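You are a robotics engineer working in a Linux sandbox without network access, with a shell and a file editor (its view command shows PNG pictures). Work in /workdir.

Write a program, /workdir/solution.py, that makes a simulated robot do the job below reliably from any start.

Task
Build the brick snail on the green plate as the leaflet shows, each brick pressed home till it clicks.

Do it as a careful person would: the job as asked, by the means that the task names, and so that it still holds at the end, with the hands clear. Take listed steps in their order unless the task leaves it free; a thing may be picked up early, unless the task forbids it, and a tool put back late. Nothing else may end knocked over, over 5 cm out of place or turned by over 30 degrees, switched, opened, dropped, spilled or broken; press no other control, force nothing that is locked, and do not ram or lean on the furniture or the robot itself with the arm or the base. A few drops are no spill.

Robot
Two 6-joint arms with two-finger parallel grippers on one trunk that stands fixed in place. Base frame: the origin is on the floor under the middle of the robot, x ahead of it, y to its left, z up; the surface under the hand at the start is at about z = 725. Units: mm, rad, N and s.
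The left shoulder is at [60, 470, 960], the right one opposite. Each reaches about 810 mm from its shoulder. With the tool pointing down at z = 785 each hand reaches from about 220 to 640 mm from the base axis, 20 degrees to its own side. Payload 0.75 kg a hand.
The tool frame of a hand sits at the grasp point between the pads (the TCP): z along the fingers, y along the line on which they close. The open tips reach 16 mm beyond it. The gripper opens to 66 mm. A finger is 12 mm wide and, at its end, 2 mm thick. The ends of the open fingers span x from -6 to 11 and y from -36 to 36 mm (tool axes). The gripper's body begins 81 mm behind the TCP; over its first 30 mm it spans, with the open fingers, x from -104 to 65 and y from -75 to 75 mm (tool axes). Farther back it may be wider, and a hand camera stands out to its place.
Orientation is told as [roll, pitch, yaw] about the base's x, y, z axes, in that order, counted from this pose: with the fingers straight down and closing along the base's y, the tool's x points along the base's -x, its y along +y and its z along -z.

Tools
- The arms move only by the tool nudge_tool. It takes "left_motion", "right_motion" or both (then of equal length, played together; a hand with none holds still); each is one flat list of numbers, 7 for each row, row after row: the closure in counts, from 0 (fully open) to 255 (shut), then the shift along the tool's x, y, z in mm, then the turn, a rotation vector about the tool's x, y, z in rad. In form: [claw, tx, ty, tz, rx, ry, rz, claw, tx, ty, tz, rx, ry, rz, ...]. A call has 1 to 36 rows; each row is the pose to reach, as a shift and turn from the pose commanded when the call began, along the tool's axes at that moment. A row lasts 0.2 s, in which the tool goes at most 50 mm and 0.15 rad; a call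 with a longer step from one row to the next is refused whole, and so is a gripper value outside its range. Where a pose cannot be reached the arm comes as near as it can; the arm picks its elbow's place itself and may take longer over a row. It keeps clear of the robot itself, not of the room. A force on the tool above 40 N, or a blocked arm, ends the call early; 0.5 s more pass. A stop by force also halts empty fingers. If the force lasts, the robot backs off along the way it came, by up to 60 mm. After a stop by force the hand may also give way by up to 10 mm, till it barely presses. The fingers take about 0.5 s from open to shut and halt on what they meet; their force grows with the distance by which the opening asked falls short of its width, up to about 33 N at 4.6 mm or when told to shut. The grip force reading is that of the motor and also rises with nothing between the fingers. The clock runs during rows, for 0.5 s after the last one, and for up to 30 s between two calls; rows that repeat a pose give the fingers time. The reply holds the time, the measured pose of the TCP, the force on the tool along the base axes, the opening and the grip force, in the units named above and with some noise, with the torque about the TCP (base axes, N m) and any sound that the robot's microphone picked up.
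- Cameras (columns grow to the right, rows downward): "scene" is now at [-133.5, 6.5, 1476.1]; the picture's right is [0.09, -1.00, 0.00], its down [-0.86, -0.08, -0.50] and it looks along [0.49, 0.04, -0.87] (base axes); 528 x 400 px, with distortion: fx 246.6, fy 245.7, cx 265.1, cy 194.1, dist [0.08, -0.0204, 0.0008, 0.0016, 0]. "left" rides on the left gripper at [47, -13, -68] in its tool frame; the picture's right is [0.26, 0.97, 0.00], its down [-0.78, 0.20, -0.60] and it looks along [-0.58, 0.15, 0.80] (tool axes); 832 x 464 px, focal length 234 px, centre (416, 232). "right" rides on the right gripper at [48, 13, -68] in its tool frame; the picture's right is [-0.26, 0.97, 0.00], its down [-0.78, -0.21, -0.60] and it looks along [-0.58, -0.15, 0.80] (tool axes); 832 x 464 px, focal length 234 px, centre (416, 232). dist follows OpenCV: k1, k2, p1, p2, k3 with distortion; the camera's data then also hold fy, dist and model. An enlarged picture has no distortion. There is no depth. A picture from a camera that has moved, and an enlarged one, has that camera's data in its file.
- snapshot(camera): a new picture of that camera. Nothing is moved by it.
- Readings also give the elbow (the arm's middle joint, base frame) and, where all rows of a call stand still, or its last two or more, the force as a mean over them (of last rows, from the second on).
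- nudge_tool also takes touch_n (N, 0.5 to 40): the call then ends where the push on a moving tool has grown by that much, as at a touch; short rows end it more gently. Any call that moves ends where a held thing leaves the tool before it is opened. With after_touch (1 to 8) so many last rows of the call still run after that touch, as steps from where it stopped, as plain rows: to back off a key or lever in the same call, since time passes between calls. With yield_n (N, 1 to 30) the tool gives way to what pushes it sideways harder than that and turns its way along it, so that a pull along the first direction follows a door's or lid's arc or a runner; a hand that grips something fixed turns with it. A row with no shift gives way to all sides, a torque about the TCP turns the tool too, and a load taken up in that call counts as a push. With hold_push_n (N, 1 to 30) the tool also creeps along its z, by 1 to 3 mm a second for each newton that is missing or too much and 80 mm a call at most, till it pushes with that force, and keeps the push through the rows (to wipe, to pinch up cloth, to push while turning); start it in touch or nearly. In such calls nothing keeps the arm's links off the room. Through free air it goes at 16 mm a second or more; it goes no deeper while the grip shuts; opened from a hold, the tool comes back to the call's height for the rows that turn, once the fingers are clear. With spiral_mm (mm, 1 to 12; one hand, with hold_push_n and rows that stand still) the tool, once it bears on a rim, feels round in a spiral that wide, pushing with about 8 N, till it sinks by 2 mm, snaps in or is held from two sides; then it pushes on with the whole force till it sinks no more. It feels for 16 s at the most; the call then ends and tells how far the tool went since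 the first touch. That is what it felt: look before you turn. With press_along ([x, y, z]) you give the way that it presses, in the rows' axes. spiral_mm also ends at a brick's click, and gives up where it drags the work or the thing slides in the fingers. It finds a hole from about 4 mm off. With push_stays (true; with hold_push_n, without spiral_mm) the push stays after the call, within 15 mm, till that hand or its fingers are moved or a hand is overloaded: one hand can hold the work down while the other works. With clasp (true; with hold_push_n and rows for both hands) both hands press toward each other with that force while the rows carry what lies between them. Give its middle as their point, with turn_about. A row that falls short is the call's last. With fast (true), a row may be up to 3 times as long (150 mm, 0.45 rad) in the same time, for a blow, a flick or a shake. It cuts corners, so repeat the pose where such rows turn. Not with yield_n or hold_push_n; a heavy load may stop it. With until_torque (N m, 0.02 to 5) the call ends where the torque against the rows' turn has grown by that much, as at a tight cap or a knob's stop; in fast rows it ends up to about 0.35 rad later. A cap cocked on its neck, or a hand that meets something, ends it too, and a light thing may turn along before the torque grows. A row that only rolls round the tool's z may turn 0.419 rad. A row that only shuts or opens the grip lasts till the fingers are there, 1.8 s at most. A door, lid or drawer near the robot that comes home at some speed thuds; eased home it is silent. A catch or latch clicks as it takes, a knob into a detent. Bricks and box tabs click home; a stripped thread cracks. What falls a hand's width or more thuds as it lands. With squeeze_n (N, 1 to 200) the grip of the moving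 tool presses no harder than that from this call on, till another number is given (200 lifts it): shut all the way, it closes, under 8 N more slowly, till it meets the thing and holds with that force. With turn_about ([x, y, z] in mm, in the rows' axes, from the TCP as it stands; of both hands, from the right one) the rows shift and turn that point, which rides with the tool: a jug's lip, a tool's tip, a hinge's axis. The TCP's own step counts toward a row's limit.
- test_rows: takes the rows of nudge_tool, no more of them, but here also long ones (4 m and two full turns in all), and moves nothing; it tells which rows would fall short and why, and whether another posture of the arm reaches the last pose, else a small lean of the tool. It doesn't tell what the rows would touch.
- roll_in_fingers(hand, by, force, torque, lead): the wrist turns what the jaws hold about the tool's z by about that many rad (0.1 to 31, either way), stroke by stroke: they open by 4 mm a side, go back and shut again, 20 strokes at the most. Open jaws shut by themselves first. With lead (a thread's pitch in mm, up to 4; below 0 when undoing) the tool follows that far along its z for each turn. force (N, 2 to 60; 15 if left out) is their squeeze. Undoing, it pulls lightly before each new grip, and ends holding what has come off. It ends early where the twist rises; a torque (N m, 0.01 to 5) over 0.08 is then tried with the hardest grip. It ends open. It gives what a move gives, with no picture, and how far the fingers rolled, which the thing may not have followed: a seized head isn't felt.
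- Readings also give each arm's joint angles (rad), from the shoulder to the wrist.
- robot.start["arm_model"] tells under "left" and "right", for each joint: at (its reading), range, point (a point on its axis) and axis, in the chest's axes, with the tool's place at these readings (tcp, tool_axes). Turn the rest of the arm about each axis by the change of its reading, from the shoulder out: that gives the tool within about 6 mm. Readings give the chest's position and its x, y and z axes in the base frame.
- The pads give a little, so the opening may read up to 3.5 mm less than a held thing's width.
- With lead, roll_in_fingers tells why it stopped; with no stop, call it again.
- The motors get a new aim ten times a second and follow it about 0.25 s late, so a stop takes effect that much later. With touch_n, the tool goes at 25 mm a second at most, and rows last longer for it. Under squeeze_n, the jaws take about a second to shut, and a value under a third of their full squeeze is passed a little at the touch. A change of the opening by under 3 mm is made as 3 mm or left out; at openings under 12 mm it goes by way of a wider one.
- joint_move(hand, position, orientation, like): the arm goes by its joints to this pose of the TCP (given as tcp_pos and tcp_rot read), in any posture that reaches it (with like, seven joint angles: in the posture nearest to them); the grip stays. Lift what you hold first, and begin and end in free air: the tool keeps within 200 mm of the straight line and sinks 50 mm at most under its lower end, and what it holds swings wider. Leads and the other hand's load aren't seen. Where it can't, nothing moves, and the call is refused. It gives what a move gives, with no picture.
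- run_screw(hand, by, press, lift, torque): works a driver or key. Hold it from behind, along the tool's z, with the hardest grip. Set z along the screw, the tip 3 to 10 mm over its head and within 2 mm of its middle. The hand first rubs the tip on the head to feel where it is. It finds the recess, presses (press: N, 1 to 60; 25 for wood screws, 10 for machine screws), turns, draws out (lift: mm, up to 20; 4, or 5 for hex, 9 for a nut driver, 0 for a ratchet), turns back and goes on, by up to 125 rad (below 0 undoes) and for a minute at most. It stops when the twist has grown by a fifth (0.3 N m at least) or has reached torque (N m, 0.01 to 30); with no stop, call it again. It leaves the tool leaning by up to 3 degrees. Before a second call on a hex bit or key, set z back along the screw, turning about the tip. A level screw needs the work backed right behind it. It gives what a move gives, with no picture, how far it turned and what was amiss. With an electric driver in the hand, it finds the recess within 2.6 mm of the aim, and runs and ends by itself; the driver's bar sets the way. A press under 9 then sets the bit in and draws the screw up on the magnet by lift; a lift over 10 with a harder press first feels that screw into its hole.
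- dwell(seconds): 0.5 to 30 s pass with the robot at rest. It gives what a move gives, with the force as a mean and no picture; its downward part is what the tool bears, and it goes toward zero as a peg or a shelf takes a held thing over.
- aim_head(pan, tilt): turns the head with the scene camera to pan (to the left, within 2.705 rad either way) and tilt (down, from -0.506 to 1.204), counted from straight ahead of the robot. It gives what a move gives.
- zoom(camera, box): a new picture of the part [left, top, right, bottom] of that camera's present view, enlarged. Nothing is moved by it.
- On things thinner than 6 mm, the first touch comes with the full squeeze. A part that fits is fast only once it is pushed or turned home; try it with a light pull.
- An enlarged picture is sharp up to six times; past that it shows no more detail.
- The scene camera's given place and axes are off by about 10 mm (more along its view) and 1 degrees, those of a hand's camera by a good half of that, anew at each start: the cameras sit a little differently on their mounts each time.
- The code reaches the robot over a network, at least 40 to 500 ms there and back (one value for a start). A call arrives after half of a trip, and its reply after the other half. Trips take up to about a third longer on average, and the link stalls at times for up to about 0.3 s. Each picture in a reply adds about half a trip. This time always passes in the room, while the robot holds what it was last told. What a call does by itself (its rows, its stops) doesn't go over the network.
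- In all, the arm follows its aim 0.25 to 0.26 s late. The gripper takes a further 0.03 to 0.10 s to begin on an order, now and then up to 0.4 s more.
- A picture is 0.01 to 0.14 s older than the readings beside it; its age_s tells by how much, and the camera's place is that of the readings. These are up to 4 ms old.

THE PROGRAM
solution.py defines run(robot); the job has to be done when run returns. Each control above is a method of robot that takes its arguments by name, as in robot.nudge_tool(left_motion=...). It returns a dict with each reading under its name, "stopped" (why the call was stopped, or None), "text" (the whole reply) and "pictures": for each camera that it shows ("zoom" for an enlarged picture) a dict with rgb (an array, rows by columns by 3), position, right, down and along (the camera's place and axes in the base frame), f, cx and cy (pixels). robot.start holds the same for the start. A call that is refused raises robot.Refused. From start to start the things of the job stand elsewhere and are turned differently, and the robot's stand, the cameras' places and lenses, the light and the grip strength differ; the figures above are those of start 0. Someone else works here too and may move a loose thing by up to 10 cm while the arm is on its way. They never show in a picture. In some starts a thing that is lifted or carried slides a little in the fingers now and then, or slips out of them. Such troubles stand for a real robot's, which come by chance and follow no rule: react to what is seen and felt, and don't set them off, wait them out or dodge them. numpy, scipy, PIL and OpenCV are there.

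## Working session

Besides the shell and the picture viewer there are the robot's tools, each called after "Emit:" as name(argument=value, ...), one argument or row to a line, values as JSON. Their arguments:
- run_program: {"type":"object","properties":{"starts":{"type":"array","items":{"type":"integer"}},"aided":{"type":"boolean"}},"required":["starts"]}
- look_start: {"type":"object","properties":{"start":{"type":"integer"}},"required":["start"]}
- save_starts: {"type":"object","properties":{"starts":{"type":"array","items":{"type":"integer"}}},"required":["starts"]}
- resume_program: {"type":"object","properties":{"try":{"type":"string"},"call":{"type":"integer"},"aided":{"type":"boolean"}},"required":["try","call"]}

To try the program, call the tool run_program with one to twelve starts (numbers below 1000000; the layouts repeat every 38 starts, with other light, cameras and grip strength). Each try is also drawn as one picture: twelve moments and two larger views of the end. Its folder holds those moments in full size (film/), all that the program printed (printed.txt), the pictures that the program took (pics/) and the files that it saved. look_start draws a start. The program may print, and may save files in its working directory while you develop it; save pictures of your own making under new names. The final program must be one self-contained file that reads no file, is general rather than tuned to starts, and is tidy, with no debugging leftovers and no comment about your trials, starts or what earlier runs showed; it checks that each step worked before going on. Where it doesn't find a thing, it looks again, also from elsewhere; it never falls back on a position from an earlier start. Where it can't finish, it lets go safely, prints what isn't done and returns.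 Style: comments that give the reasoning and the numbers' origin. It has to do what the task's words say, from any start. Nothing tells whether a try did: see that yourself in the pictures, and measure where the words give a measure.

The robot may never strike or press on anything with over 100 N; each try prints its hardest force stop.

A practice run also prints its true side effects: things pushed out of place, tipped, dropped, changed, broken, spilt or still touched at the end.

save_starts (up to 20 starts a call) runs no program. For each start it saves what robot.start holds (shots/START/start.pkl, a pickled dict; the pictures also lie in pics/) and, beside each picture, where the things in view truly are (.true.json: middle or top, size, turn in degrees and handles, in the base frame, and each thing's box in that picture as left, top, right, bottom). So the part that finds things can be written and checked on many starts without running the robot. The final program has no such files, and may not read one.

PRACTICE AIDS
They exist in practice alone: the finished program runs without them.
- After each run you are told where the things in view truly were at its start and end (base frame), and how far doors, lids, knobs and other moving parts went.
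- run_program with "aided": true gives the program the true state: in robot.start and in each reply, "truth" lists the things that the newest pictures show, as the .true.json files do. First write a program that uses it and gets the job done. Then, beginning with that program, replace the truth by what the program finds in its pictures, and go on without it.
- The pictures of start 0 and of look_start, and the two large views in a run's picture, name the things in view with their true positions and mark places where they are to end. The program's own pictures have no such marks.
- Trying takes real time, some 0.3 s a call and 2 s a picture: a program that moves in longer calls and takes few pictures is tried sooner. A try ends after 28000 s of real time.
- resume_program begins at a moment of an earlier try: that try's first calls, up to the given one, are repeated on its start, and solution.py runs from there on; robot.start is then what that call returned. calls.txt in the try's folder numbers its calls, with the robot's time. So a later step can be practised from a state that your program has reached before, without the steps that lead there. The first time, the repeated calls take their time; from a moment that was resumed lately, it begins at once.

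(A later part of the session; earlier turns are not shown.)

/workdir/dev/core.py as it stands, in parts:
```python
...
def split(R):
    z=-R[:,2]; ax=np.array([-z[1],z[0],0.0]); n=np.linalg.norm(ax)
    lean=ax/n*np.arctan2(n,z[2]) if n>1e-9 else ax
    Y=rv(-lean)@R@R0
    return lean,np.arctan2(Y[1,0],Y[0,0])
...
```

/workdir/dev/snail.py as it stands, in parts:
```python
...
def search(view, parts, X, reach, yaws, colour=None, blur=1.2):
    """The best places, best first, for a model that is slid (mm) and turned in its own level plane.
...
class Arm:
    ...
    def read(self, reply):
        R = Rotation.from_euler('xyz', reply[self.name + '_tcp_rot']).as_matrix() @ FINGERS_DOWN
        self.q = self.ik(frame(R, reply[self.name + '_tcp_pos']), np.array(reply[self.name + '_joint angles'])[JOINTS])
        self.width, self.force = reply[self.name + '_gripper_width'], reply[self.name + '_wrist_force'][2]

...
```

```bash
cd /workdir; sed -n 330,660p src/d_builder.py
```

```text
            best = fit(view, parts, best.X, sigma, (0.7, 0.5, 0.3, 0.25))
        if best.score < GOOD_FIT:
            raise Trouble("the held brick can't be made out")
        arm.load = Load(kind, colour, arm.mount @ best.X, arm.mount @ best.X)

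    def lower(self, arm, most):
        """Down in short steps till the tool lags 4 mm behind them, which is about 6 N; False if it meets nothing."""
        z = arm.pose[2, 3]
        for down in np.arange(2.5, most + 5, 2.5):
            arm.shift([0, 0, -2.5])
            if arm.pose[2, 3] - (z - down) > 4:
                return True
        return False

    def let_go(self, arm):
        arm.load = None
        arm.grip(min(arm.width + PLAY + 2, OPEN))
        arm.go(raised(arm.pose, 35), step=12)

    def put_down(self, arm, spot):
        self.travel(arm, raised(spot, 25) @ inv(arm.load.pose))
        self.feel(arm)
        arm.go(raised(spot, 12) @ inv(arm.load.pose), step=10)
        arm.shift([0, 0, spot[2, 3] + 2 - (arm.pose @ arm.load.pose)[2, 3]])
        if not self.lower(arm, 10):
            raise Trouble('the brick meets no table')
        pose = arm.pose @ arm.load.pose
        self.bricks.append(Brick(arm.load.kind, arm.load.colour, level(pose, spot[2, 3]), 1.0))
        self.let_go(arm)

    # ---- setting a brick on the snail

    def vantage(self, arm, goal):
        """Go above the goal, but so far back that the camera sees the plate's near edge and can count its studs."""
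        plate = level(self.plate, TABLE)
        eye = inv(plate) @ goal @ frame(p=arm.mount[:3, 3])
        back = eye[:2, 0] / np.linalg.norm(eye[:2, 0])           # the picture ends 8 degrees behind the fingers' way
        foot = eye[:2, 3] - eye[:2, 2] * eye[2, 3] / eye[2, 2]
        self.travel(arm, at(*plate[:2, :2] @ back * max(np.abs(back) @ SHAPES['plate'].half - back @ foot, 0)) @ self.lifted(goal))

    def approach(self, arm, seat):
        """Bring the held brick over the plate, and find that afresh."""
        self.vantage(arm, raised(level(self.plate, TABLE) @ seat, 45) @ inv(arm.load.pose))
        view = arm.look()
        self.mask_load(arm, view)
        self.plate = self.find_snail_again(arm, view)

    def mask_load(self, arm, view):
        """Follow the held brick in a view and mask it. Its depth is poorly seen there, so that stays as measured."""
        shape, X = SHAPES[arm.load.kind], inv(arm.mount) @ arm.load.measured
        found = fit(view, alone(arm.load.kind), X, [0.3, 0.3, 0.3, 0.005, 0.005, 0.005], (1, 0.7, 0.5, 0.3, 0.25))
        arm.load = arm.load._replace(pose=arm.mount @ found.X)
        if found.score < 0.5 or np.linalg.norm(found.X[:3, 3] - X[:3, 3]) > 0.45:       # it has slid
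            self.feel(arm)
        view.blockers = view.blockers + [(shape, inv(arm.mount) @ arm.load.pose, 2.5)]

    def sight(self, arm, seat, *other_places):
        """Fit the held brick and the snail to one picture. False if the snail isn't where it was."""
        view = arm.look(apply(self.plate @ seat, [0, 0, 10]), 50 if arm.load.kind == 'round' else 80)
        self.mask_load(arm, view)
        return self.follow_snail(view, *other_places)

    def follow_snail(self, view, *other_places):
        found = best_of(fit(view, self.parts, inv(view.pose) @ plate, [4, 4, 4, 0.03, 0.03, 0.03], (2.5, 2, 1.5, 1, 0.7, 0.5, 0.3, 0.3))
                        for plate in (self.plate, *other_places))
        if found.score > 0.5:
            self.plate = view.pose @ found.X
        return found.score > 0.5

    def misfit(self, arm, seat):
        """The held brick's shift and turn from its seat, in the seat's axes."""
        d = untwist(inv(self.plate @ seat) @ arm.pose @ arm.load.pose)
        return d * [1, 1, 1, 1, 1, arm.load.kind != 'round']

    def slant(self, arm, seat, missed):
        """How far the way down to the seat leans, in mm along the seat's x and y for each mm of height.

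        A joint that has to reverse first stands still for 2 to 20 mm of command. So the brick comes in on a slant
        that keeps every joint turning one way, even with corrections added, and from the side that has no neighbour.
        Joints that stick and slip spoil some slants again and again, so those that have missed lose in favour."""
        here = self.plate @ seat
        q = arm.ik(here @ inv(arm.load.pose), arm.q + arm.offset)
        rates = np.linalg.inv(arm.chain(q)[1])[[0, 1, 2, 4], :3] @ here[:3, :3]
        shape, options = SHAPES[arm.load.kind], [0.45 * np.array([np.cos(a), np.sin(a)]) for a in np.arange(0, 6.28, np.pi / 12)]
        for other, A in self.parts[1:]:
            way = apply(inv(seat), A[:3, 3])
            if way[2] > -1 and (np.abs(way[:2]) < shape.half + other.half + 5).all():
                options = [s for s in options if s @ way[:2] < -0.15 * np.linalg.norm(way[:2])]
        return max(options, key=lambda s: (np.abs(rates @ [*s, 1]) / np.linalg.norm(rates[:, :2], axis=1)).min()
                   * 0.7 ** sum(np.linalg.norm(s - m) < 0.3 for m in missed))

    def land(self, arm, seat, slant):
        """One go at bringing the brick down onto its studs, which catch it from about 1 mm off.

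        The joints read in steps of 0.1 degrees, nearly 1 mm at the tool, so every step is steered by a picture."""
        shape = SHAPES[arm.load.kind]

        def goal(h):
            return self.plate @ seat @ at(*slant * max(h - TOUCH + 0.3, 0), h, self.spin(arm, seat)) @ inv(arm.load.pose)

        def step(h):
            arm.shift((goal(h) @ arm.load.pose - arm.pose @ arm.load.pose)[:3, 3])
            return self.sight(arm, seat)

        def off():
            d = self.misfit(arm, seat)
            return np.hypot(*d[:2]) + 0.5 * abs(d[5]) * (shape.half[0] - 8)

        self.travel(arm, goal(36), climb=self.misfit(arm, seat)[2] > 30)
        for again in (True, True, False):                        # all turning is done up here
            arm.go(goal(24), step=6)
            if not self.sight(arm, seat):
                return False
            d = self.misfit(arm, seat)
            if not again or np.hypot(*d[3:5]) < 0.014 and abs(d[5]) * shape.half[0] < 0.4:
                break
            arm.go(goal(36), step=15)
        if not all(step(h) for h in (15, 10, 7.3, TOUCH)):
            return False
        for _ in range(2):                                       # it can go on along the slant, but not back
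            d = self.misfit(arm, seat)
            if off() > 0.55 and d[:2] @ slant > -0.3 and not step(min(d[2], TOUCH) - 0.3):
                return False
        if off() > 0.75:
            return False
        arm.shift((self.plate @ seat)[:3, 2] * (2.8 - self.misfit(arm, seat)[2]))
        arm.push(arm.force + 5, (self.plate @ seat)[:3, 3])
        return self.sight(arm, seat) and off() < (1.2 if arm.load.kind == 'round' else 0.9)

    def spin(self, arm, seat):
        """A round brick has no turn of its own, so the hand's is kept square to the seat."""
        if arm.load.kind != 'round':
            return 0.0
        across = (inv(arm.load.pose))[:3, 1]
        return wrap(2 * -bearing(across)) / 2

    def loose(self, held=0):
        """How many bricks have yet to click."""
        return len(self.built) + held - self.rig.home

    def press(self, arm, kind, point, firmly):
        """Press harder step by step till all has clicked, then ease off, which can pry a brick loose again.

        One stud takes about 10 N, four take 20 N and eight 30 N. Much more would make a brick that has missed its
        studs skid off, so it is only used on one that is known to sit on them. The robot stops a move at 40 N."""
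        forces = (13, 17, 22, 27, 31) if kind == 'round' else (20, 26, 31, 35, 38, 45)
        held = arm.load is not None
        for _ in range(3):
            loose = self.loose(held)
            for force in forces if firmly else forces[:4 if kind == 'long' else 3]:
                if self.loose(held) >= max(loose, 1):
                    arm.push(force, point)
            clicked = self.loose(held) < loose
            for _ in range(5):                                   # by halves: over 35 N the robot eases off by itself
                if arm.force > 6:
                    arm.push(max(arm.force / 2 - 3, 3), point)
            if not clicked or self.loose(held) <= 0:
                return

    def caught(self, arm, seat):
        """Lift the brick a little. If it has caught its studs the snail comes along, and is then set back.

        None if the snail isn't seen in either place."""
        if self.sight(arm, seat) and self.misfit(arm, seat)[2] < FLUSH:
            return True
        start, in_hand = arm.pose, inv(arm.pose) @ self.plate
        for _ in range(3):
            if arm.pose[2, 3] < start[2, 3] + 6:
                arm.go(raised(arm.pose, 9), step=4)
        if not self.sight(arm, seat, arm.pose @ in_hand):
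            return None
        if self.misfit(arm, seat)[2] > TOUCH + 1:
            return False
        in_hand = inv(arm.pose) @ self.plate
        arm.go(start, step=3)
        self.lower(arm, 8)
        self.plate = arm.pose @ in_hand
        return True

    def place(self, arm, step):
        """Set the held brick on its seat, press it and let go."""
        seat, caught, slants = seat_of(step), None, []
        try:
            for _ in range(12):
                if caught is None:
                    self.approach(arm, seat)
                slants.append(self.slant(arm, seat, slants))
                if self.land(arm, seat, slants[-1]):
                    self.press(arm, step.kind, (self.plate @ seat)[:3, 3], firmly=False)
                if self.loose(1) <= 0:
                    return
                caught = self.caught(arm, seat)
                if caught:
                    return self.press(arm, step.kind, (self.plate @ seat)[:3, 3], firmly=True)
            raise Trouble("the brick doesn't find its studs")
        finally:                                                 # on its studs it would take the snail along
            if arm.load and self.misfit(arm, seat)[2] < TOUCH + 1:
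                self.let_go(arm)

    def inspect(self, arm, step):
        """With the hand clear above a seat: the shift and turn of the brick there, or None if there is none."""
        seat = seat_of(step)
        others = alone('plate') + [(SHAPES[s.kind], seat_of(s)) for s in self.built if s != step]
        arm.grip(OPEN)
        view = arm.look(apply(self.plate @ seat, [0, 0, 10]), 60 if step.kind == 'round' else 80)
        fingers = view.blockers
        view.blockers = fingers + [(SHAPES[step.kind], inv(view.pose) @ self.plate @ seat, 4)]
        if not self.follow_snail(view):
            self.plate = self.find_snail_again(arm, view)
        view.blockers = fingers + [(shape, inv(view.pose) @ self.plate @ A, -0.3) for shape, A in others[1:]]
        X = inv(view.pose) @ self.plate @ seat
        found = best_of(fit(view, alone(step.kind), X @ at(z=z), [0.3, 0.3, 3, 0.03, 0.03, 0.01], (1, 0.7, 0.5, 0.3, 0.25))
                        for z in (0, 3))
        return untwist(inv(X) @ found.X) if found.score > GOOD_FIT else None

    def note(self, built):
        self.built = built
        self.parts = alone('plate') + [(SHAPES[step.kind], seat_of(step)) for step in built]

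    def press_again(self, step):
        """Press a brick that sits on its studs with the shut fingertips, on its middle or between a slope's studs.

        True if it was flush with its seat before and has had the full force."""
        shape, seat = SHAPES[step.kind], seat_of(step)
        point = seat @ at(-8 * (step.kind == 'slope'), 0, shape.top + STUD_H * (step.kind == 'round'))
        ways = [(arm, point @ at(yaw=turn) @ frame(FINGERS_DOWN @ rot([0, pitch, 0])) @ at(z=-TIP), pitch)
                for arm, turn, pitch in product(self.arms, seat_turns(step.kind, 0), PITCHES)]
        arm, tool, _ = min(ways, key=lambda way: way[0].strain(self.plate @ way[1]) + lean_cost(step.kind, way[2]))
        arm.grip(OPEN)
        self.vantage(arm, raised(self.plate @ tool, 45))
        self.plate = self.find_snail_again(arm, arm.look())
        self.travel(arm, raised(self.plate @ tool, 22))
        misfit = self.inspect(arm, step)
        if misfit is None:
            self.note([s for s in self.built if s != step])
            raise Trouble(f'the {step.colour} {step.kind} brick has come off')
        arm.grip(0)
        for h in (15, 10, 6):
            arm.shift((raised(self.plate @ tool, h) - arm.pose)[:3, 3])
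        touched = self.lower(arm, 10)
        if touched:
            self.press(arm, step.kind, (self.plate @ point)[:3, 3], firmly=True)
        arm.go(raised(arm.pose, 25), step=12)
        return touched and misfit[2] < FLUSH

    def secure(self):
        """A pop doesn't tell which brick came loose, so the uppermost ones are pressed, the newest first."""
        def covers(a, b):
            return a.layer > b.layer and (np.abs([a.x - b.x, a.y - b.y]) < SHAPES[a.kind].half + SHAPES[b.kind].half).all()

        uppermost = [b for b in self.built[::-1] if not any(covers(a, b) for a in self.built)]
        home = self.rig.home
        flush = [self.press_again(step) for step in uppermost[:1] + uppermost if self.loose() > 0]
        if all(flush) and self.rig.home == home:                 # nothing gave under the full force: a click went unheard
            self.rig.home = len(self.built)

    def add(self, step):
        """Bring a brick to its seat, by as many legs as that takes."""
        for _ in range(6):
            leg = self.plan(step)
            if leg is None:
                self.scout(step.kind, step.colour)
                leg = self.plan(step)
            if leg is None:
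                raise Trouble('none is to be had')
            if not self.fetch(leg):
                continue
            if leg.spot is not None:
                self.put_down(leg.arm, leg.spot)
                continue
            with leg.arm.attempt(level(self.plate, TABLE) @ seat_of(step) @ inv(leg.held)):
                self.place(leg.arm, step)
            if self.loose(1) > 0 and self.inspect(leg.arm, step) is None:
                raise Trouble("it isn't on its seat")
            self.note(self.built + [step])
            return
        raise Trouble("it doesn't get to the plate")

    def unload(self, arm):
        """Set down what a hand still holds, and let go."""
        if arm.load and arm.holds():
            spots = self.spots(arm.load.kind, lambda p: arm.strain(pointing_down(p + TIP * UP, 0))
                               + np.linalg.norm(p - arm.pose[:3, 3]) / 50)
            if not spots:
                raise Trouble('there is no room to put the brick down')
            self.put_down(arm, at(*spots[0], bearing((arm.pose @ arm.load.pose)[:, 0])))
        elif arm.claw:
            self.let_go(arm)
        arm.grip(OPEN)

    def missing(self):
        return [step for step in STEPS if step not in self.built]

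    def build(self):
        """Go on from wherever the job stands."""
        for arm in self.arms:
            self.unload(arm)
        self.survey()
        if not self.calibrated:
            self.calibrate()
            self.survey()
            self.choose_head()
            self.calibrated = True
        self.secure()
        while self.missing():
            self.add(self.missing()[0])
            self.secure()
        if self.loose() > 0:
            raise Trouble("a brick hasn't clicked")


def run(robot):
    builder, setbacks = Builder(robot), []
    while setbacks.count(len(builder.built)) < 5 and len(setbacks) < 25:
        try:
            builder.build()
            print('The snail is built.')
            break
        except Trouble as trouble:
            setbacks.append(len(builder.built))
            print(f'After {len(builder.built)} bricks: {trouble}')
    else:
        print('Not done:', ', '.join(f'{step.colour} {step.kind}' for step in builder.missing()) or 'a brick is not pressed home')
    for arm, finish in product(builder.arms, (builder.unload, builder.park)):
        try:
            finish(arm)
        except Trouble as trouble:
            print(f'The {arm.name} hand is not clear: {trouble}')
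```

```bash
cd /workdir; cat dev/harness.py; cat dev/mk.sh; cat dev/ed.py; cat dev/show.py; cat dev/judge.py; cat dev/verdict.py
```

```text
"""Development wrapper: logs calls, pictures and fits."""
import pickle, time, traceback, sys, cv2, numpy as np
import snail as S
np.set_printoptions(suppress=True,linewidth=200,precision=2)
D=np.array([1,1,1,57.3,57.3,57.3])
def f6(T): return np.round(S.untwist(T)*D,1)
class G: n=0; clock=0; truth=None; log=[]; t0=time.time(); pics=0; view=None
def say(*a): print('[%d %.0fs]'%(G.n,G.clock),*a)
def wrap(cls,name,after=None,before=None):
    old=getattr(cls,name)
    def new(self,*a,**k):
        if before: before(self,*a,**k)
        r=old(self,*a,**k)
        if after: after(self,r,*a,**k)
        return r
    setattr(cls,name,new)
def draw(view,parts,X,img=None,col=(0,255,255)):
    img=view.rgb.copy() if img is None else img
    e=S.visible(view,parts,X)
    for u in view.project(S.apply(X,e[:,:3])): cv2.circle(img,(int(u[0]*16),int(u[1]*16)),8,col,-1,cv2.LINE_AA,4)
    return img
def after_call(rig,r,control,**k):
    G.n+=1; G.clock=r.get('clock',G.clock)
    if r.get('truth'): G.truth=r['truth']
    extra=[l for l in r['text'].split('\n') if not l.startswith(('left_','right_','chest','head pan','clock','left joints','right joints')) and 'times; it has' not in l and not l.startswith('stops so far')]
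    if control=='nudge_tool' and extra: say('TEXT',extra)
    if control=='test_rows' and 'short' in r['text']: say('TEST',r['text'][:110])
    G.log.append(dict(n=G.n,control=control,args=k,r={a:b for a,b in r.items() if a!='pictures'}))
wrap(S.Rig,'call',after_call)
def after_look(arm,v,*a,**k):
    G.view=v; G.log.append(dict(n=G.n,control='look',arm=arm.name,pose=v.pose.copy(),f=v.f,centre=v.centre,mount=arm.mount,width=arm.width,balance=arm.balance,load=arm.load and tuple(arm.load),png=cv2.imencode('.jpg',v.rgb[...,::-1],[1,97])[1]))
wrap(S.Arm,'look',after_look)
def after_play(arm,r,*a,**k): G.log.append(dict(n=G.n,control='state',arm=arm.name,q=arm.q,cmd=arm.cmd,pose=arm.pose,force=arm.force))
wrap(S.Arm,'play',after_play)
oldfit=S.fit
class Last: fits=[]
def fit(view,parts,X,*a,**k):
    r=oldfit(view,parts,X,*a,**k); Last.fits.append((parts,r)); del Last.fits[:-60]; return r
S.fit=fit
def best(test): return max([r.score for p,r in Last.fits if test(p)],default=0)
def clear(*a,**k): Last.fits.clear()
def after_sight(b,r,arm,seat,*o):
    G.seat=seat; G.b=b; G.log.append(dict(n=G.n,control='sight',rel=b.misfit(arm,seat),plate=b.plate,seat=seat,kind=arm.load.kind))
    say('  sight %.2f %.2f'%(best(lambda p:p is not b.parts),best(lambda p:p is b.parts)),'REL',np.round(b.misfit(arm,seat)*D,2),'F',arm.force,'plate',f6(b.plate),'H',f6(arm.load.pose@S.frame(S.FINGERS_DOWN))[:3])
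wrap(S.Builder,'sight',after_sight,clear); wrap(S.Builder,'approach',after_sight,clear)
wrap(S.Builder,'inspect',lambda b,r,*a: say('  inspect %.2f %.2f'%(best(lambda p:p is not b.parts),best(lambda p:p is b.parts)),None if r is None else r*D),clear)
wrap(S.Builder,'land',lambda b,r,*a: say('  LANDED',r))
G.seat=None
def after_shift(arm,r,*a,**k):
    G.log.append(dict(n=G.n,control='shift',way=np.array(a[0]),seat=None if G.seat is None else G.b.plate@G.seat))
wrap(S.Arm,'shift',after_shift)
def after_push(arm,r,force,point):
    say('     push %.0f'%force,np.round(G.b.misfit(arm,G.seat)*D,2) if arm.load else arm.pose[:3,3],arm.force,arm.width)
wrap(S.Arm,'push',after_push)
def after_plan(b,leg,step):
    G.seat=None; kind,colour=step[:2]
    if leg is None: say('PLAN none',kind,colour,[(x.kind,x.colour,x.pose[:3,3].round().tolist(),round(x.score,2)) for x in b.bricks if x.colour==colour]); return
    T=leg.brick.pose@leg.grasp; l,y=S.lean_and_yaw(T)
    say('PLAN',kind,colour,leg.arm.name,'cost %.1f'%leg.cost,'at',leg.brick.pose[:3,3].round(),'lean',np.degrees(l[:2]).round(),'yaw %.0f'%np.degrees(y),'spot',None if leg.spot is None else f6(leg.spot),'real %.0f'%(time.time()-G.t0))
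wrap(S.Builder,'plan',after_plan)
def after_spy(b,r,arm,brick,view,reach): say('  spy %.2f'%best(lambda p:True),None if r is None else f6(S.inv(brick.pose)@r))
wrap(S.Builder,'spy',after_spy,clear)
def after_fetch(b,r,leg): say('  fetched',r,leg.arm.width,'%.2f'%best(lambda p:True),f6(S.inv(leg.held)@leg.arm.load.pose) if r else '')
wrap(S.Builder,'fetch',after_fetch)
def after_survey(b,r): say('SURVEY',f6(b.plate),[(x.kind[:2]+x.colour[0],*x.pose[:3,3].round().astype(int).tolist(),round(x.score,2)) for x in b.bricks])
wrap(S.Builder,'survey',after_survey)
wrap(S.Builder,'calibrate',lambda b,r: say('CALIB',b.scene_error,[(f6(S.inv(a.stated_mount)@a.mount),np.degrees(a.offset).round(1)) for a in b.arms]))
wrap(S.Builder,'slant',lambda b,r,*a: say('  slant',r))
def before_clear(b):
    if G.n: say('TRUTH at trouble',[(a.name,a.pose[:3,3].round(),a.width) for a in b.arms])
wrap(S.Builder,'build',None,before_clear)
wrap(S.Builder,'note',lambda b,r,built: say('BUILT',len(built),'home',b.rig.home))
wrap(S.Builder,'press_again',None,lambda b,step: say('PRESS AGAIN',step))
wrap(S.Builder,'place',lambda b,r,arm,step: b.inspect(arm,step) if b.loose(1)<=0 else None)
wrap(S.Builder,'caught',lambda b,r,*a: say('  CAUGHT',r))
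def before_feel(b,arm): G.before=arm.load.measured
wrap(S.Builder,'feel',lambda b,r,arm: say('  feel %.2f'%Last.fits[-1][1].score,arm.load.kind,f6(S.inv(G.before)@arm.load.pose)),before_feel)
oldmount=S.find_mount
def find_mount(*a):
    r=oldmount(*a); say('MOUNT %.2f'%r[1]); return r
S.find_mount=find_mount
def run(robot):
    try: S.run(robot)
    except Exception: traceback.print_exc(file=sys.stdout)
    r=robot.snapshot(camera='scene'); v=''
    if r.get('truth'):
        from verdict import verdict
        v=verdict([(t['name'],t['centre'],t['yaw']) for t in r['truth'] if 'centre' in t])
    say('END real %.0f'%(time.time()-G.t0),v)
    pickle.dump(G.log,open('log.pkl','wb')); print(' '*2100+v)
cd /workdir/src; python3 - <<'PY'
import glob
body='\n\n'.join(open(f).read() for f in sorted(glob.glob('[a-z]_*.py')))
open('/workdir/dev/snail.py','w').write(body)
h=open('/workdir/dev/harness.py').read()
h=h.replace('import snail as S','''class _Proxy:
    def __getattr__(self,k): return _G[k]
    def __setattr__(self,k,v): _G[k]=v
S=_Proxy()''').replace('        from verdict import verdict\n','')
v=open('/workdir/dev/verdict.py').read()
open('/workdir/solution.py','w').write(body+'\n\n_H=dict(_G=globals(),__name__="harness")\nexec(%r,_H)\n_H["real_run"]=run\nrun=_H["run"]\n'%(v+'\n'+h.replace('S.run(robot)','real_run(robot)')))
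PY
def sub(p,a,b,cnt=1):
    s=open(p).read(); assert s.count(a)>=1,(p,a); open(p,'w').write(s.replace(a,b,cnt))
def between(p,a,b,new):
    s=open(p).read(); i=s.index(a); j=s.index(b,i) if b else len(s); open(p,'w').write(s[:i]+new+s[j:])
A,B,C,Dd,H=['/workdir/'+p for p in ('src/a_geometry.py','src/b_vision.py','src/c_arm.py','src/d_builder.py','dev/harness.py')]
"""show.py run n1 n2 ... [crop=x0,y0,x1,y1] [cols=2] [w=1400]"""
import pickle,sys,numpy as np,cv2
from sheet import sheet
opt=dict(a.split('=') for a in sys.argv[1:] if '=' in a); ims=[]; L=None
for a in sys.argv[1:]:
    if '=' in a: continue
    if 'start' in a: L=[e for e in pickle.load(open(f'/workdir/runs/{a}/log.pkl','rb')) if e['control']=='look']; continue
    e=min(L,key=lambda e:abs(e['n']-int(a))); im=cv2.imdecode(e['png'],1)[...,::-1]
    if 'gamma' in opt: im=(255*(im/255.)**float(opt['gamma'])).astype(np.uint8)
    if 'crop' in opt: x0,y0,x1,y1=map(int,opt['crop'].split(',')); im=im[y0:y1,x0:x1]
    im=np.ascontiguousarray(im); cv2.putText(im,str(e['n']),(5,18),0,0.6,(0,255,255),2); ims.append(im)
sheet(ims,int(opt.get('cols',2)),'/workdir/pics/show.png',int(opt.get('w',1300)))
"""judge.py RUNPREFIX: compares the true end places with the leaflet; summarises the log"""
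import sys,re,glob,json,numpy as np,os
for d in sorted(sum((glob.glob(f'/workdir/runs/{a}*') for a in sys.argv[1:]),[]),key=lambda d:(d.split('_')[0],int(d.split('start')[1]))):
    t=open(d+'/printed.txt').read()
    print('==',os.path.basename(d),'landed T/F/None',[t.count('LANDED '+k) for k in ('True','False','None')],'clicks',len(re.findall('heard.*click',t)),'pops',len(re.findall('heard.*pop',t)),'again',t.count('PRESS AGAIN'),'relays',len(re.findall(r'PLAN.*spot \[',t)),'missed',t.count('fetched False'))
    for l in t.split('\n'):
        if re.search(r'^After|Not done|built\.|Error|TRUTH|PLAN none|not parked|thud|left the|END',l) or ('TEXT' in l and not re.search(r"\['heard: (click|pop)'\]|out of reach",l)): print('   ',l[:230])
import numpy as np,re
WANT=[('yellow two-by-four',-32,0,743),('yellow two-by-four',32,0,743),('red two-by-four',-16,0,762),('orange',-32,0,781.5),('orange',0,0,781.5),('red two-by-two',-16,0,792),('yellow two-by-two',48,0,762),('yellow two-by-two',48,0,781.5),('black',56,-8,801),('black',56,8,801)]
def verdict(things):
    """things: (name, centre, yaw)"""
    pl=[t for t in things if 'plate' in t[0]]
    if not pl: return 'no plate'
    _,c,yaw=pl[0]; best=None
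    for a in (yaw,yaw+180):
        r=np.radians(a); R=np.array([[np.cos(r),np.sin(r)],[-np.sin(r),np.cos(r)]]); bad=[]
        for name,x,y,z in WANT:
            ok=False
            for n,p,w in things:
                if n.startswith(name):
                    q=R@(np.array(p[:2])-c[:2])
                    good=np.hypot(q[0]-x,q[1]-y)<2.5 and abs(p[2]-z)<1.3
                    if name=='orange': good&=abs((w-a-(180 if x else 0)+180)%360-180)<5
                    ok|=good
            if not ok: bad.append((name,x,y))
        if best is None or len(bad)<len(best): best=bad
    return 'ALL TEN RIGHT' if not best else f'WRONG {best}'
def parse(line): return [(m[0].strip(),[float(v) for v in m[1].split(',')],float(m[2])) for m in re.findall(r'[:;] ([a-z\- ]+) middle \[(.*?)\], turned (\S+) degrees',line)]
```

View /workdir/start0/pics/000_scene.png

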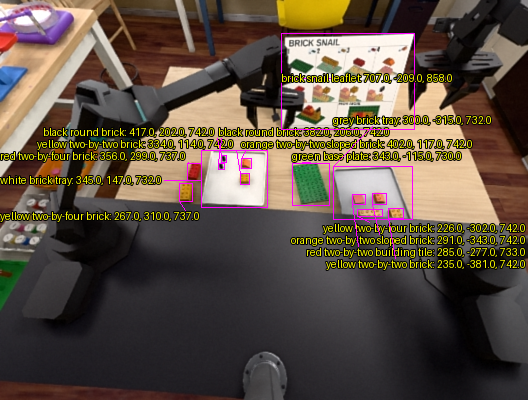

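```bash
cd /workdir; ls runs/016_start41 runs/016_start41/film | head -40; grep -n "BUILT 8" runs/016_start41/printed.txt; awk '/BUILT 8/{f=1} f' runs/016_start41/printed.txt | cut -c1-190 | head -150
```

```text
runs/016_start41:
calls.txt
film
film.png
log.pkl
pics
printed.txt
solution.py

runs/016_start41/film:
00_0s.png
01_34s.png
02_68s.png
03_108s.png
04_157s.png
05_218s.png
06_336s.png
07_460s.png
08_598s.png
09_671s.png
10_785s.png
11_848s.png
264:[515 583s] BUILT 8 home 8
[515 583s] BUILT 8 home 8
[515 583s] PLAN round black left cost 0.0 at [502. 284. 727.] lean [ 0. -0.] yaw -0 spot None real 836
[517 588s]   spy 0.70 [-4.1  8.4  0.3  0.   0.  -0. ]
[520 591s]   spy 0.74 [-0.3 -0.4  2.8  0.   0.   0. ]
[527 598s]   feel 0.70 round [-0.1  0.2  3.3 -0.  -0.  -0. ]
[527 598s]   fetched True 14.4 0.74 [-0.1  0.2  3.3 -0.  -0.  -0. ]
[530 603s]   feel 0.71 round [ 0.1 -0.1 -2.8 -0.  -0.1 -0. ]
[530 603s]   sight 0.71 0.78 REL [-1.3  -8.8  37.46  0.23 -0.46  0.  ] F 0.5 plate [397.6  24.  725.6  -0.5  -0.9 154.4] H [-0.   0.  24.5]
[530 603s]   slant [-0.39 -0.22]
[533 609s]   sight 0.69 0.75 REL [-12.84  -5.21  27.85   0.15   1.14  -0.  ] F 1.8 plate [397.8  24.3 725.3  -0.3  -1.3 154.4] H [-0.   0.  24.5]
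[536 611s]   sight 0.70 0.75 REL [-10.91  -3.72  27.2   -0.19   0.3    0.  ] F 2.0 plate [397.8  24.3 725.4  -0.3  -1.3 154.4] H [-0.   0.  24.5]
[538 613s]   sight 0.68 0.75 REL [-4.46 -3.11 14.82 -0.15  0.27  0.  ] F 3.1 plate [397.9  23.9 725.6  -0.3  -1.3 154.4] H [-0.   0.  24.5]
[540 615s]   sight 0.67 0.75 REL [-1.99 -2.12  8.96 -0.15  0.22  0.  ] F 2.2 plate [397.5  23.9 725.4  -0.4  -1.3 154.5] H [-0.   0.  24.5]
[542 616s]   sight 0.65 0.75 REL [-0.49 -0.76  6.76 -0.16  0.22  0.  ] F 4.1 plate [397.7  24.1 725.4  -0.4  -1.3 154.4] H [-0.   0.  24.5]
[544 617s]   sight 0.66 0.75 REL [ 0.37 -0.73  5.3  -0.15  0.19  0.  ] F 2.6 plate [397.9  24.  725.3  -0.4  -1.3 154.4] H [-0.   0.  24.5]
[546 619s]   sight 0.64 0.75 REL [ 0.58 -0.65  4.91 -0.2   0.17  0.  ] F 4.1 plate [397.9  24.  725.3  -0.4  -1.3 154.5] H [-0.   0.  24.5]
[548 620s]   sight 0.63 0.76 REL [ 0.59 -0.62  4.87 -0.26  0.19  0.  ] F 4.4 plate [397.8  23.9 725.3  -0.4  -1.2 154.4] H [-0.   0.  24.5]
[548 620s]   LANDED False
[549 620s]   sight 0.65 0.76 REL [ 0.61 -0.63  4.88 -0.25  0.2   0.  ] F 4.4 plate [397.9  23.9 725.3  -0.4  -1.3 154.4] H [-0.   0.  24.5]
[551 622s]   sight 0.67 0.75 REL [ 1.04  1.26 12.7  -0.08  0.24  0.  ] F -4.0 plate [397.5  23.8 725.1  -0.3  -1.2 154.4] H [-0.   0.  24.5]
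[551 622s]   CAUGHT False
[551 622s]   slant [0.   0.45]
[554 625s]   sight 0.68 0.74 REL [-3.6   9.05 26.89 -0.01  0.56  0.  ] F 3.7 plate [398.   24.2 726.   -0.3  -1.3 154.5] H [-0.   0.  24.5]
[556 627s]   sight 0.64 0.75 REL [ 0.24  3.65 13.21 -0.08  0.42  0.  ] F 2.9 plate [397.7  24.2 725.6  -0.3  -1.3 154.5] H [-0.   0.  24.5]
[558 629s]   sight 0.66 0.75 REL [ 0.7   2.34 10.98 -0.11  0.4   0.  ] F 2.2 plate [397.5  23.9 725.6  -0.3  -1.2 154.5] H [-0.   0.  24.5]
[560 630s]   sight 0.65 0.75 REL [-0.52  1.68  7.86 -0.02  0.52  0.  ] F 3.2 plate [397.6  23.9 725.3  -0.3  -1.3 154.5] H [-0.   0.  24.5]
[562 632s]   sight 0.64 0.75 REL [-0.55  0.61  5.6  -0.04  0.53  0.  ] F 2.5 plate [397.9  24.  725.5  -0.4  -1.2 154.5] H [-0.   0.  24.5]
[564 633s]   sight 0.66 0.76 REL [-0.45  0.54  4.91 -0.03  0.56  0.  ] F 5.5 plate [397.8  23.7 725.6  -0.4  -1.2 154.5] H [-0.   0.  24.5]
[566 634s]   sight 0.64 0.75 REL [-0.44  0.57  4.84  0.02  0.72  0.  ] F 11.3 plate [397.8  23.8 725.6  -0.3  -1.2 154.5] H [-0.1  0.  24.4]
[568 637s]      push 17 [-0.8   0.53  4.56  0.07  0.96 -0.  ] 16.5 14.4
[569 637s]   sight 0.65 0.75 REL [-0.48  0.57  4.88  0.12  0.78  0.  ] F 16.5 plate [397.9  23.8 725.2  -0.4  -1.3 154.4] H [-0.1  0.  24.5]
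[569 637s]   LANDED True
[570 638s]      push 13 [-0.73  0.7   4.94  0.16  0.94 -0.  ] 15.2 14.4
[571 639s]      push 17 [-0.73  0.69  4.97  0.39  1.01 -0.  ] 13.2 14.4
[572 640s]      push 22 [-0.96  0.6   4.87  0.39  1.11 -0.  ] 22.0 14.4
[573 642s]      push 8 [-0.12  0.13  3.42  0.27  0.72 -0.  ] 3.4 14.4
[574 642s]   sight 0.65 0.75 REL [-0.13  0.02  3.57  0.28  0.62  0.  ] F 3.4 plate [397.7  23.8 725.5  -0.4  -1.2 154.3] H [-0.1  0.  24.4]
[576 643s]   sight 0.67 0.75 REL [-0.1   0.01  3.89 -0.07  3.96  0.  ] F -5.3 plate [395.4  26.3 729.9   4.2  -2.3 154.2] H [-0.1  0.  24.4]
[579 647s]   CAUGHT True
[580 648s]      push 13 [-0.06  0.18  4.    0.04  3.96  0.  ] 14.5 14.4
[581 649s]      push 17 [-0.07  0.14  4.02  0.16  4.08  0.  ] 13.1 14.4
[582 651s]      push 22 [-0.21 -0.    4.04  0.16  4.3   0.  ] 19.4 14.4
[583 652s]      push 27 [-0.31 -0.09  4.04  0.05  4.36  0.  ] 25.9 14.4
[584 653s]      push 31 [-0.43 -0.09  3.75  0.16  4.36  0.  ] 28.7 14.4
[585 654s]      push 11 [-0.25  0.09  3.64  0.16  4.25  0.  ] 16.8 14.4
[586 655s]      push 5 [-0.21  0.37  3.65  0.16  4.36  0.  ] 9.3 14.4
[587 656s]      push 3 [-0.12  0.41  3.64  0.16  4.36  0.  ] 2.0 14.4
[591 660s]   inspect 0.37 0.73 None
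After 8 bricks: it isn't on its seat
[591 660s] TRUTH at trouble [('left', array([353.,  53., 854.]), 65.9), ('right', array([ 297., -470., 1002.]), 45.5)]
[601 671s] SURVEY [401.9  19.1 725.    0.    0.  154.2] [('rob', 363, 306, 727, 0.68)]
[601 671s] PLAN round black left cost 0.0 at [363. 306. 727.] lean [ 0. -0.] yaw -0 spot None real 996
[603 681s]   spy 0.68 [-3.2  5.5 -0.   0.   0.   0. ]
[606 684s]   spy 0.76 [-0.2  0.5  2.8  0.   0.  -0. ]
[612 690s]   feel 0.78 round [-0.1  0.   1.  -0.1 -0.1 -0. ]
[612 690s]   fetched True 14.4 0.78 [-0.1  0.   1.  -0.1 -0.1 -0. ]
[614 695s]   sight 0.60 0.76 REL [-3.26 -1.85 40.4   0.43 -0.75  0.  ] F 0.0 plate [400.8  23.  725.4  -0.7  -1.  154. ] H [ 0.   0.1 24. ]
[614 695s]   slant [0.   0.45]
[617 700s]   sight 0.62 0.74 REL [-2.7   6.77 25.39 -0.27  0.23 -0.  ] F 2.4 plate [400.6  22.9 725.5  -0.5  -1.  154. ] H [-0.   0.1 24. ]
[619 701s]   sight 0.61 0.74 REL [-2.99  9.19 25.39  0.57  1.49 -0.  ] F 16.9 plate [401.1  23.1 725.5  -0.6  -1.  154.1] H [-0.   0.1 24. ]
[622 703s]   feel 0.65 round [-0.   1.9  1.4  7.1 -0.1 -0. ]
[622 703s]   sight 0.66 0.74 REL [-3.79 10.29 24.42  8.67  2.67 -0.  ] F 26.0 plate [401.3  23.2 725.8  -0.6  -1.  154.1] H [-1.9  0.2 22.6]
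[625 706s]   feel 0.55 round [ 0.8 -6.6 -1.9  6.9  0.1 -0. ]
[625 706s]   sight 0.55 0.70 REL [  3.45 -16.58  -8.91  14.17   1.3   -0.  ] F 13.8 plate [400.6  22.4 725.4  -0.7  -0.9 154.2] H [ 4.4 -0.6 25.3]
[628 710s]   feel 0.52 round [-0.  -0.1  0.3 -0.1 -0.   0. ]
[628 710s]   sight 0.52 0.22 REL [ 7.02 -7.03 -7.67 13.21 -0.22 -0.  ] F 0.7 plate [400.6  22.4 725.4  -0.7  -0.9 154.2] H [ 4.6 -0.6 25.1]
[628 710s]   LANDED False
[630 710s]   feel 0.51 round [ 0.   0.  -0.5  0.   0.  -0. ]
[630 710s]   sight 0.51 0.20 REL [ 7.05 -6.9  -8.16 13.23 -0.22 -0.  ] F 0.7 plate [400.6  22.4 725.4  -0.7  -0.9 154.2] H [ 4.4 -0.6 25.6]
[634 715s]   feel 0.53 round [-0.2  0.  -0.1 -0.1  0.1  0. ]
[634 715s]   sight 0.53 0.22 REL [ 9.26 -7.31  3.07 12.92 -0.49 -0.  ] F -3.9 plate [400.6  22.4 725.4  -0.7  -0.9 154.2] H [ 4.4 -0.4 25.6]
[634 715s]   CAUGHT None
[637 718s]   feel 0.51 round [ 0.   0.  -0.1  0.1  0.  -0. ]
[637 718s]   sight 0.52 0.78 REL [-2.94 -4.68 42.53 -4.95 -0.52 -0.  ] F -0.3 plate [397.9  21.  725.4   0.9   4.7 156.6] H [ 4.3 -0.4 25.7]
[637 718s]   slant [-0.39 -0.22]
[641 723s]   feel 0.50 round [-0.   0.  -0.1  0.   0.1 -0. ]
[641 723s]   sight 0.51 0.47 REL [-9.32 -7.32 20.72 -0.09 -0.04 -0.  ] F 2.3 plate [397.9  21.  725.4   0.9   4.7 156.6] H [ 4.3 -0.4 25.9]
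[641 723s]   LANDED False
[643 723s]   feel 0.50 round [-0.  -0.  -0.2  0.   0.2  0. ]
[643 723s]   sight 0.50 0.47 REL [-9.35 -7.32 20.53 -0.05  0.11 -0.  ] F 2.3 plate [397.9  21.  725.4   0.9   4.7 156.6] H [ 4.3 -0.4 26. ]
[647 728s]   feel 0.50 round [-0.1  0.1  0.7 -0.   0.1  0. ]
[647 728s]   sight 0.50 0.49 REL [-4.68 -7.09 29.02 -0.71 -0.55 -0.  ] F -3.2 plate [397.9  21.  725.4   0.9   4.7 156.6] H [ 4.4 -0.3 25.4]
[647 728s]   CAUGHT None
[650 731s]   feel 0.53 round [-0.1 -0.1 -0.7  0.1  0.1  0. ]
[650 731s]   sight 0.53 0.85 REL [ 0.68  0.06 41.31 -2.44 -0.62  0.  ] F -0.1 plate [398.2  23.3 725.7   0.1   1.8 156.4] H [ 4.3 -0.2 26.1]
[650 731s]   slant [0.45 0.  ]
[654 737s]   feel 0.52 round [-0.1  0.   0.3 -0.1  0.1  0. ]
[654 737s]   sight 0.52 0.52 REL [ 9.06 -5.07 21.05 -0.   -0.43  0.  ] F 0.5 plate [398.   22.2 725.4  -0.1   1.2 156.3] H [ 4.3 -0.1 25.8]
[657 740s]   feel 0.53 round [ 0.   0.1  0.6  0.  -0.1  0. ]
[657 740s]   sight 0.53 0.58 REL [ 1.91 -0.72 17.07  1.01 -0.07  0.  ] F 2.6 plate [398.   22.4 725.2  -0.2   0.1 156.4] H [ 4.4 -0.2 25.2]
[660 742s]   feel 0.50 round [ 0.1  0.  -0.2  0.1  0.   0. ]
[660 742s]   sight 0.50 0.59 REL [-0.64 -0.5  16.06  1.25  0.39  0.  ] F 7.3 plate [398.2  22.3 725.1  -0.2   0.1 156.4] H [ 4.3 -0.2 25.4]
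[663 745s]   feel 0.52 round [ 0.1 -0.1  5.6  0.1  0.  -0. ]
[663 745s]   sight 0.52 0.59 REL [-3.44 -0.06 17.89  1.59  1.28  0.  ] F 10.6 plate [397.9  22.7 725.2  -0.    0.  156.4] H [ 5.8 -0.4 19.9]
[666 748s]   feel 0.48 round [-0.2 -0.  -0.2  0.1 -0.  -0. ]
[666 748s]   sight 0.49 0.57 REL [-7.96  0.21 16.11  1.95  2.91  0.  ] F 22.6 plate [398.4  22.6 725.8  -0.1   0.2 156.5] H [ 5.7 -0.1 20.2]
[666 748s]   LANDED False
[668 748s]   feel 0.50 round [ 0.  0.  0.  0. -0.  0.]
[668 748s]   sight 0.50 0.57 REL [-7.88  0.16 16.03  1.99  2.91  0.  ] F 22.6 plate [398.4  22.6 725.8  -0.    0.2 156.5] H [ 5.7 -0.1 20.2]
[673 755s]   feel 0.51 round [-0.  -0.  -0.3  0.3  0.  -0. ]
[673 755s]   sight 0.52 0.56 REL [ 2.28 -3.63 19.97  0.42 -0.51 -0.  ] F -3.3 plate [393.6  22.  725.5  -0.1   0.7 156.9] H [ 5.7 -0.1 20.5]
[673 755s]   CAUGHT False
[673 755s]   slant [-0.   -0.45]
[677 758s]   feel 0.50 round [ 0.1  0.1  0.4  0.1 -0.1  0. ]
[677 758s]   sight 0.50 0.50 REL [  5.38 -11.18  19.9   -0.58  -1.27  -0.  ] F 1.8 plate [393.6  22.  725.5  -0.1   0.7 156.9] H [ 5.7 -0.2 20.1]
[677 758s]   LANDED False
[679 758s]   feel 0.51 round [ 0.   0.  -0.2  0.  -0.1  0. ]
[679 758s]   sight 0.51 0.50 REL [  5.43 -11.15  19.74  -0.57  -1.38  -0.  ] F 1.8 plate [393.6  22.  725.5  -0.1   0.7 156.9] H [ 5.7 -0.3 20.3]
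[682 764s]   sight 0.50 0.50 REL [  8.73 -12.29  31.06  -2.31  -2.76  -0.  ] F -3.6 plate [393.5  22.  725.   -0.1   2.1 156.9] H [ 5.7 -0.3 20.2]
[682 764s]   CAUGHT False
[682 764s]   slant [0.45 0.  ]
[685 767s]   sight 0.52 0.56 REL [14.39 -2.11 20.63  0.92 -0.9   0.  ] F 1.6 plate [394.   21.8 725.1  -0.2   0.3 156.9] H [ 5.6 -0.2 20.2]
[688 770s]   sight 0.51 0.62 REL [12.3  -1.43 20.13  0.21 -0.48 -0.  ] F 0.9 plate [393.7  21.8 725.1  -0.2  -0.4 156.9] H [ 5.6 -0.3 20.2]
[691 772s]   feel 0.53 round [ 0.  -0.  -0.  -0.2 -0.1  0. ]
[691 772s]   sight 0.53 0.64 REL [ 3.52  0.63 17.34  0.69 -0.07 -0.  ] F 2.0 plate [394.5  21.6 725.2  -0.2  -0.9 157. ] H [ 5.7 -0.3 20.3]
[693 774s]   sight 0.51 0.64 REL [ 4.99  0.47 16.08  0.72  0.16 -0.  ] F 8.3 plate [397.4  18.9 725.1  -0.2  -0.8 157.2] H [ 5.7 -0.3 20.3]
[695 776s]   sight 0.51 0.62 REL [ 4.85  0.44 15.71  0.98  0.8  -0.  ] F 17.2 plate [401.4  15.2 725.4  -0.3  -0.8 157.4] H [ 5.7 -0.4 20.3]
[697 777s]   sight 0.51 0.40 REL [-3.12  3.09 15.15  1.57  1.73 -0.  ] F 23.4 plate [401.4  15.2 725.4  -0.3  -0.8 157.4] H [ 5.7 -0.3 20.3]
[697 777s]   LANDED False
[698 777s]   sight 0.51 0.41 REL [-3.28  3.18 15.17  1.58  1.77 -0.  ] F 23.4 plate [401.4  15.2 725.4  -0.3  -0.8 157.4] H [ 5.7 -0.3 20.3]
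[703 782s]   feel 0.51 round [ 0.   0.1  1.5 -0.1  0.1  0. ]
[703 782s]   sight 0.51 0.33 REL [ 1.93 -4.56 16.62  0.3   0.03 -0.  ] F -3.8 plate [401.4  15.2 725.4  -0.3  -0.8 157.4] H [ 6.  -0.3 18.8]
[703 782s]   CAUGHT None
[706 785s]   feel 0.52 round [-0.1 -0.2 -0.8 -0.2  0.   0. ]
[706 785s]   sight 0.52 0.79 REL [14.12 -6.74 29.65 -1.11 -1.47  0.  ] F -0.4 plate [408.2  10.2 724.7  -0.   -0.1 157.6] H [ 6.  -0.2 19.6]
[706 785s]   slant [-0.   -0.45]
[710 793s]   feel 0.52 round [ 0.   0.1 -0.   0.1  0.1 -0. ]
[710 793s]   sight 0.52 0.51 REL [ 1.32 -7.74 20.26 -1.14 -0.88  0.  ] F 1.4 plate [407.9  10.  725.4   0.1   1.3 157.7] H [ 5.9 -0.2 19.7]
[714 797s]   feel 0.49 round [ 0.  -0.   1.1 -0.   0.2  0. ]
[714 797s]   sight 0.49 0.50 REL [ 2.83 -8.98 23.19 -0.74 -0.22  0.  ] F 1.7 plate [407.7  10.  725.9   0.3   2.  157.6] H [ 6.2 -0.3 18.6]
[716 799s]   sight 0.51 0.49 REL [ 1.83 -6.04 12.   -1.01 -0.54  0.  ] F 0.8 plate [407.7  10.  725.9   0.3   2.  157.6] H [ 6.3 -0.2 18.6]
[716 799s]   LANDED False
[717 799s]   sight 0.51 0.50 REL [ 1.83 -6.04 12.   -1.   -0.53  0.  ] F 0.8 plate [407.7  10.  725.9   0.3   2.  157.6] H [ 6.3 -0.3 18.6]
[721 803s]   feel 0.52 round [-0.1 -0.  -0.3 -0.   0.2  0. ]
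[721 803s]   sight 0.52 0.51 REL [ 3.63 -8.02 26.71 -0.88 -0.62 -0.  ] F -4.0 plate [407.2   9.8 725.4   0.2   1.5 157.8] H [ 6.1 -0.2 18.8]
[721 803s]   CAUGHT False
[721 803s]   slant [0.12 0.43]
[725 806s]   feel 0.51 round [-0.  -0.   0.1 -0.2 -0.   0. ]
[725 806s]   sight 0.51 0.74 REL [ 0.53  7.43 26.77  1.99  0.47 -0.  ] F 1.6 plate [407.8  10.4 725.5   0.   -1.  157.9] H [ 6.2 -0.2 18.8]
[729 810s]   feel 0.48 round [0.2 0.9 0.1 0.4 0.  0. ]
[729 810s]   sight 0.48 0.78 REL [ 2.92  7.29 24.52  1.82  0.27 -0.  ] F 1.0 plate [407.8  10.4 725.2  -0.1  -2.5 157.9] H [ 5.4 -0.4 18.5]
[733 812s]   feel 0.53 round [-0.4 -1.3 -4.7  0.2 -0.1  0. ]
[733 812s]   sight 0.53 0.77 REL [-0.41  8.88 25.13  0.74  0.28  0.  ] F 2.5 plate [407.7  10.6 725.3  -0.1  -2.7 158. ] H [ 5.5  0.1 23.3]
[735 815s]   sight 0.50 0.78 REL [ 2.3   2.9   9.9   0.18 -0.27  0.  ] F 1.4 plate [407.6  10.1 724.8  -0.1  -2.3 157.9] H [ 5.4 -0.  23.3]
[738 817s]   feel 0.53 round [0.2 0.7 2.1 0.3 0.1 0. ]
[738 817s]   sight 0.53 0.76 REL [ 1.6   2.94 11.97  0.05 -0.25  0.  ] F 1.8 plate [407.7  10.1 725.1   0.   -1.7 157.9] H [ 5.3 -0.2 21.1]
[741 819s]   feel 0.57 round [-0.2 -7.8  3.8 -6.7  0.1 -0.1]
[741 819s]   sight 0.57 0.74 REL [-0.15 -5.09 14.17 -6.76  0.04  0.  ] F 1.8 plate [407.8  10.3 725.2   0.   -1.3 158. ] H [13.9 -0.  19.5]
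[744 822s]   feel 0.52 round [-0.5  0.2  0.   0.1  0.1 -0. ]
[744 822s]   sight 0.53 0.67 REL [ 0.06 -7.63  5.66 -5.82  0.01 -0.  ] F 3.3 plate [407.    8.7 724.8  -0.1  -3.  158.4] H [13.7  0.5 19.4]
```

```bash
cd /workdir/dev; cat > t26.py <<'EOF'
import re,glob,numpy as np,sys
rises=[];cen=[]
for d in sorted(glob.glob('/workdir/runs/01[3-6]*')):
    L=open(d+'/printed.txt').read().split('\n'); rest=None; last=None
    for i,l in enumerate(L):
        if 'slant' in l: rest=None; act=True
        m=re.search(r'sight .*REL \[(.*?)\] F (\S+)',l)
        if m:
            r=np.array(m[1].split(),float); F=float(m[2])
            if 'act' in dir() and act:
                if rest is None: rest=F
                elif r[2]>7: rises.append((F-rest,F,r[2],d[-14:],l[:14]))
        if 'LANDED' in l: act=False
        if 'CAUGHT' in l:
            # the first sight of the test
            j=i-1; s=[]
            while 'LANDED' not in L[j] and 'push' not in L[j]:
                m=re.search(r'sight .*REL \[(.*?)\]',L[j])
                if m: s.append(np.array(m[1].split(),float))
                j-=1
            k=i
            while 'PLAN' not in L[k]: k-=1
            if s: cen.append((l.split()[-1],L[k].split()[3],np.hypot(*s[-1][:2]).round(2),s[-1][2],s[-1][5],'pressed' if 'push' in L[j] else '',d[-14:],l[:14]))
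rises.sort(reverse=True); print(len(rises)); [print(r) for r in rises[:25]]
print()
for c in sorted(cen,key=lambda c:c[2]):
    if c[0]=='True' or c[2]<0.75: print(*c)
EOF
python3 t26.py
```

```text
1421
(23.6, 26.0, np.float64(24.42), 'ns/016_start41', '[622 703s]   s')
(22.1, 22.6, np.float64(16.11), 'ns/016_start41', '[666 748s]   s')
(21.799999999999997, 23.4, np.float64(15.15), 'ns/016_start41', '[697 777s]   s')
(15.6, 17.2, np.float64(15.71), 'ns/016_start41', '[695 776s]   s')
(14.499999999999998, 16.9, np.float64(25.39), 'ns/016_start41', '[619 701s]   s')
(12.200000000000001, 14.8, np.float64(8.07), 'uns/013_start8', '[360 394s]   s')
(10.1, 10.6, np.float64(17.89), 'ns/016_start41', '[663 745s]   s')
(8.1, 10.7, np.float64(8.67), 'uns/013_start8', '[358 393s]   s')
(7.0, 9.1, np.float64(8.34), 'ns/016_start38', '[180 230s]   s')
(6.8, 7.3, np.float64(16.06), 'ns/016_start41', '[660 742s]   s')
(6.700000000000001, 8.3, np.float64(16.08), 'ns/016_start41', '[693 774s]   s')
(6.6, 2.3, np.float64(27.26), 'ns/016_start40', '[47 80s]   sig')
(6.3, 2.0, np.float64(9.26), 'ns/016_start40', '[53 86s]   sig')
(6.0, 8.6, np.float64(9.25), 'uns/013_start8', '[356 391s]   s')
(6.0, 3.0, np.float64(24.89), 'ns/013_start10', '[120 143s]   s')
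(5.700000000000001, 8.3, np.float64(8.96), 'uns/013_start8', '[354 390s]   s')
(5.699999999999999, 1.4, np.float64(9.77), 'ns/016_start40', '[49 82s]   sig')
(5.5, 2.5, np.float64(15.34), 'ns/013_start10', '[122 144s]   s')
(5.3, 2.3, np.float64(9.68), 'ns/013_start10', '[124 146s]   s')
(5.0, 2.1, np.float64(9.15), 'ns/016_start39', '[372 522s]   s')
(5.0, 0.7, np.float64(9.77), 'ns/016_start40', '[51 84s]   sig')
(4.5, 0.2, np.float64(14.48), 'ns/016_start40', '[44 77s]   sig')
(4.199999999999999, 6.3, np.float64(7.79), 'ns/016_start38', '[177 227s]   s')
(3.5999999999999996, 1.2, np.float64(10.91), 'uns/014_start1', '[364 550s]   s')
(3.4, 0.5, np.float64(17.66), 'ns/016_start39', '[370 519s]   s')

True round 0.07 -0.44 0.0 pressed ns/016_start38 [678 749s]   C
True long 0.09 2.98 -0.03 pressed ns/015_start17 [145 191s]   C
True round 0.13 3.57 0.0 pressed ns/016_start41 [579 647s]   C
True round 0.14 1.04 -0.0 pressed ns/015_start16 [544 739s]   C
True round 0.14 -0.07 0.0 pressed ns/016_start39 [465 645s]   C
False tile 0.15 16.09 0.12  uns/014_start2 [349 514s]   C
False tile 0.16 11.4 -0.1  uns/014_start1 [296 454s]   C
True long 0.19 0.15 0.15 pressed uns/014_start9 [127 161s]   C
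True round 0.21 -0.1 0.0 pressed ns/016_start43 [573 594s]   C
False tile 0.26 10.65 -0.32  uns/014_start1 [318 480s]   C
False tile 0.42 10.06 0.33  uns/014_start9 [460 518s]   C
False slope 0.52 4.65 -0.22  ns/016_start57 [236 260s]   C
False round 0.65 3.36 -0.0 pressed ns/015_start46 [520 544s]   C
False slope 0.69 16.52 -0.3  uns/014_start1 [199 306s]   C
False square 0.7 11.94 0.16  uns/014_start2 [477 689s]   C
False long 0.72 4.25 -0.63  ns/015_start48 [199 219s]   C
True long 0.89 4.56 -0.23  ns/016_start43 [185 202s]   C
True round 0.95 0.74 0.0  ns/015_start17 [644 809s]   C
True tile 1.53 2.11 0.32  uns/014_start9 [480 536s]   C
True round 1.58 -1.9 -0.0 pressed ns/014_start10 [621 697s]   C
```

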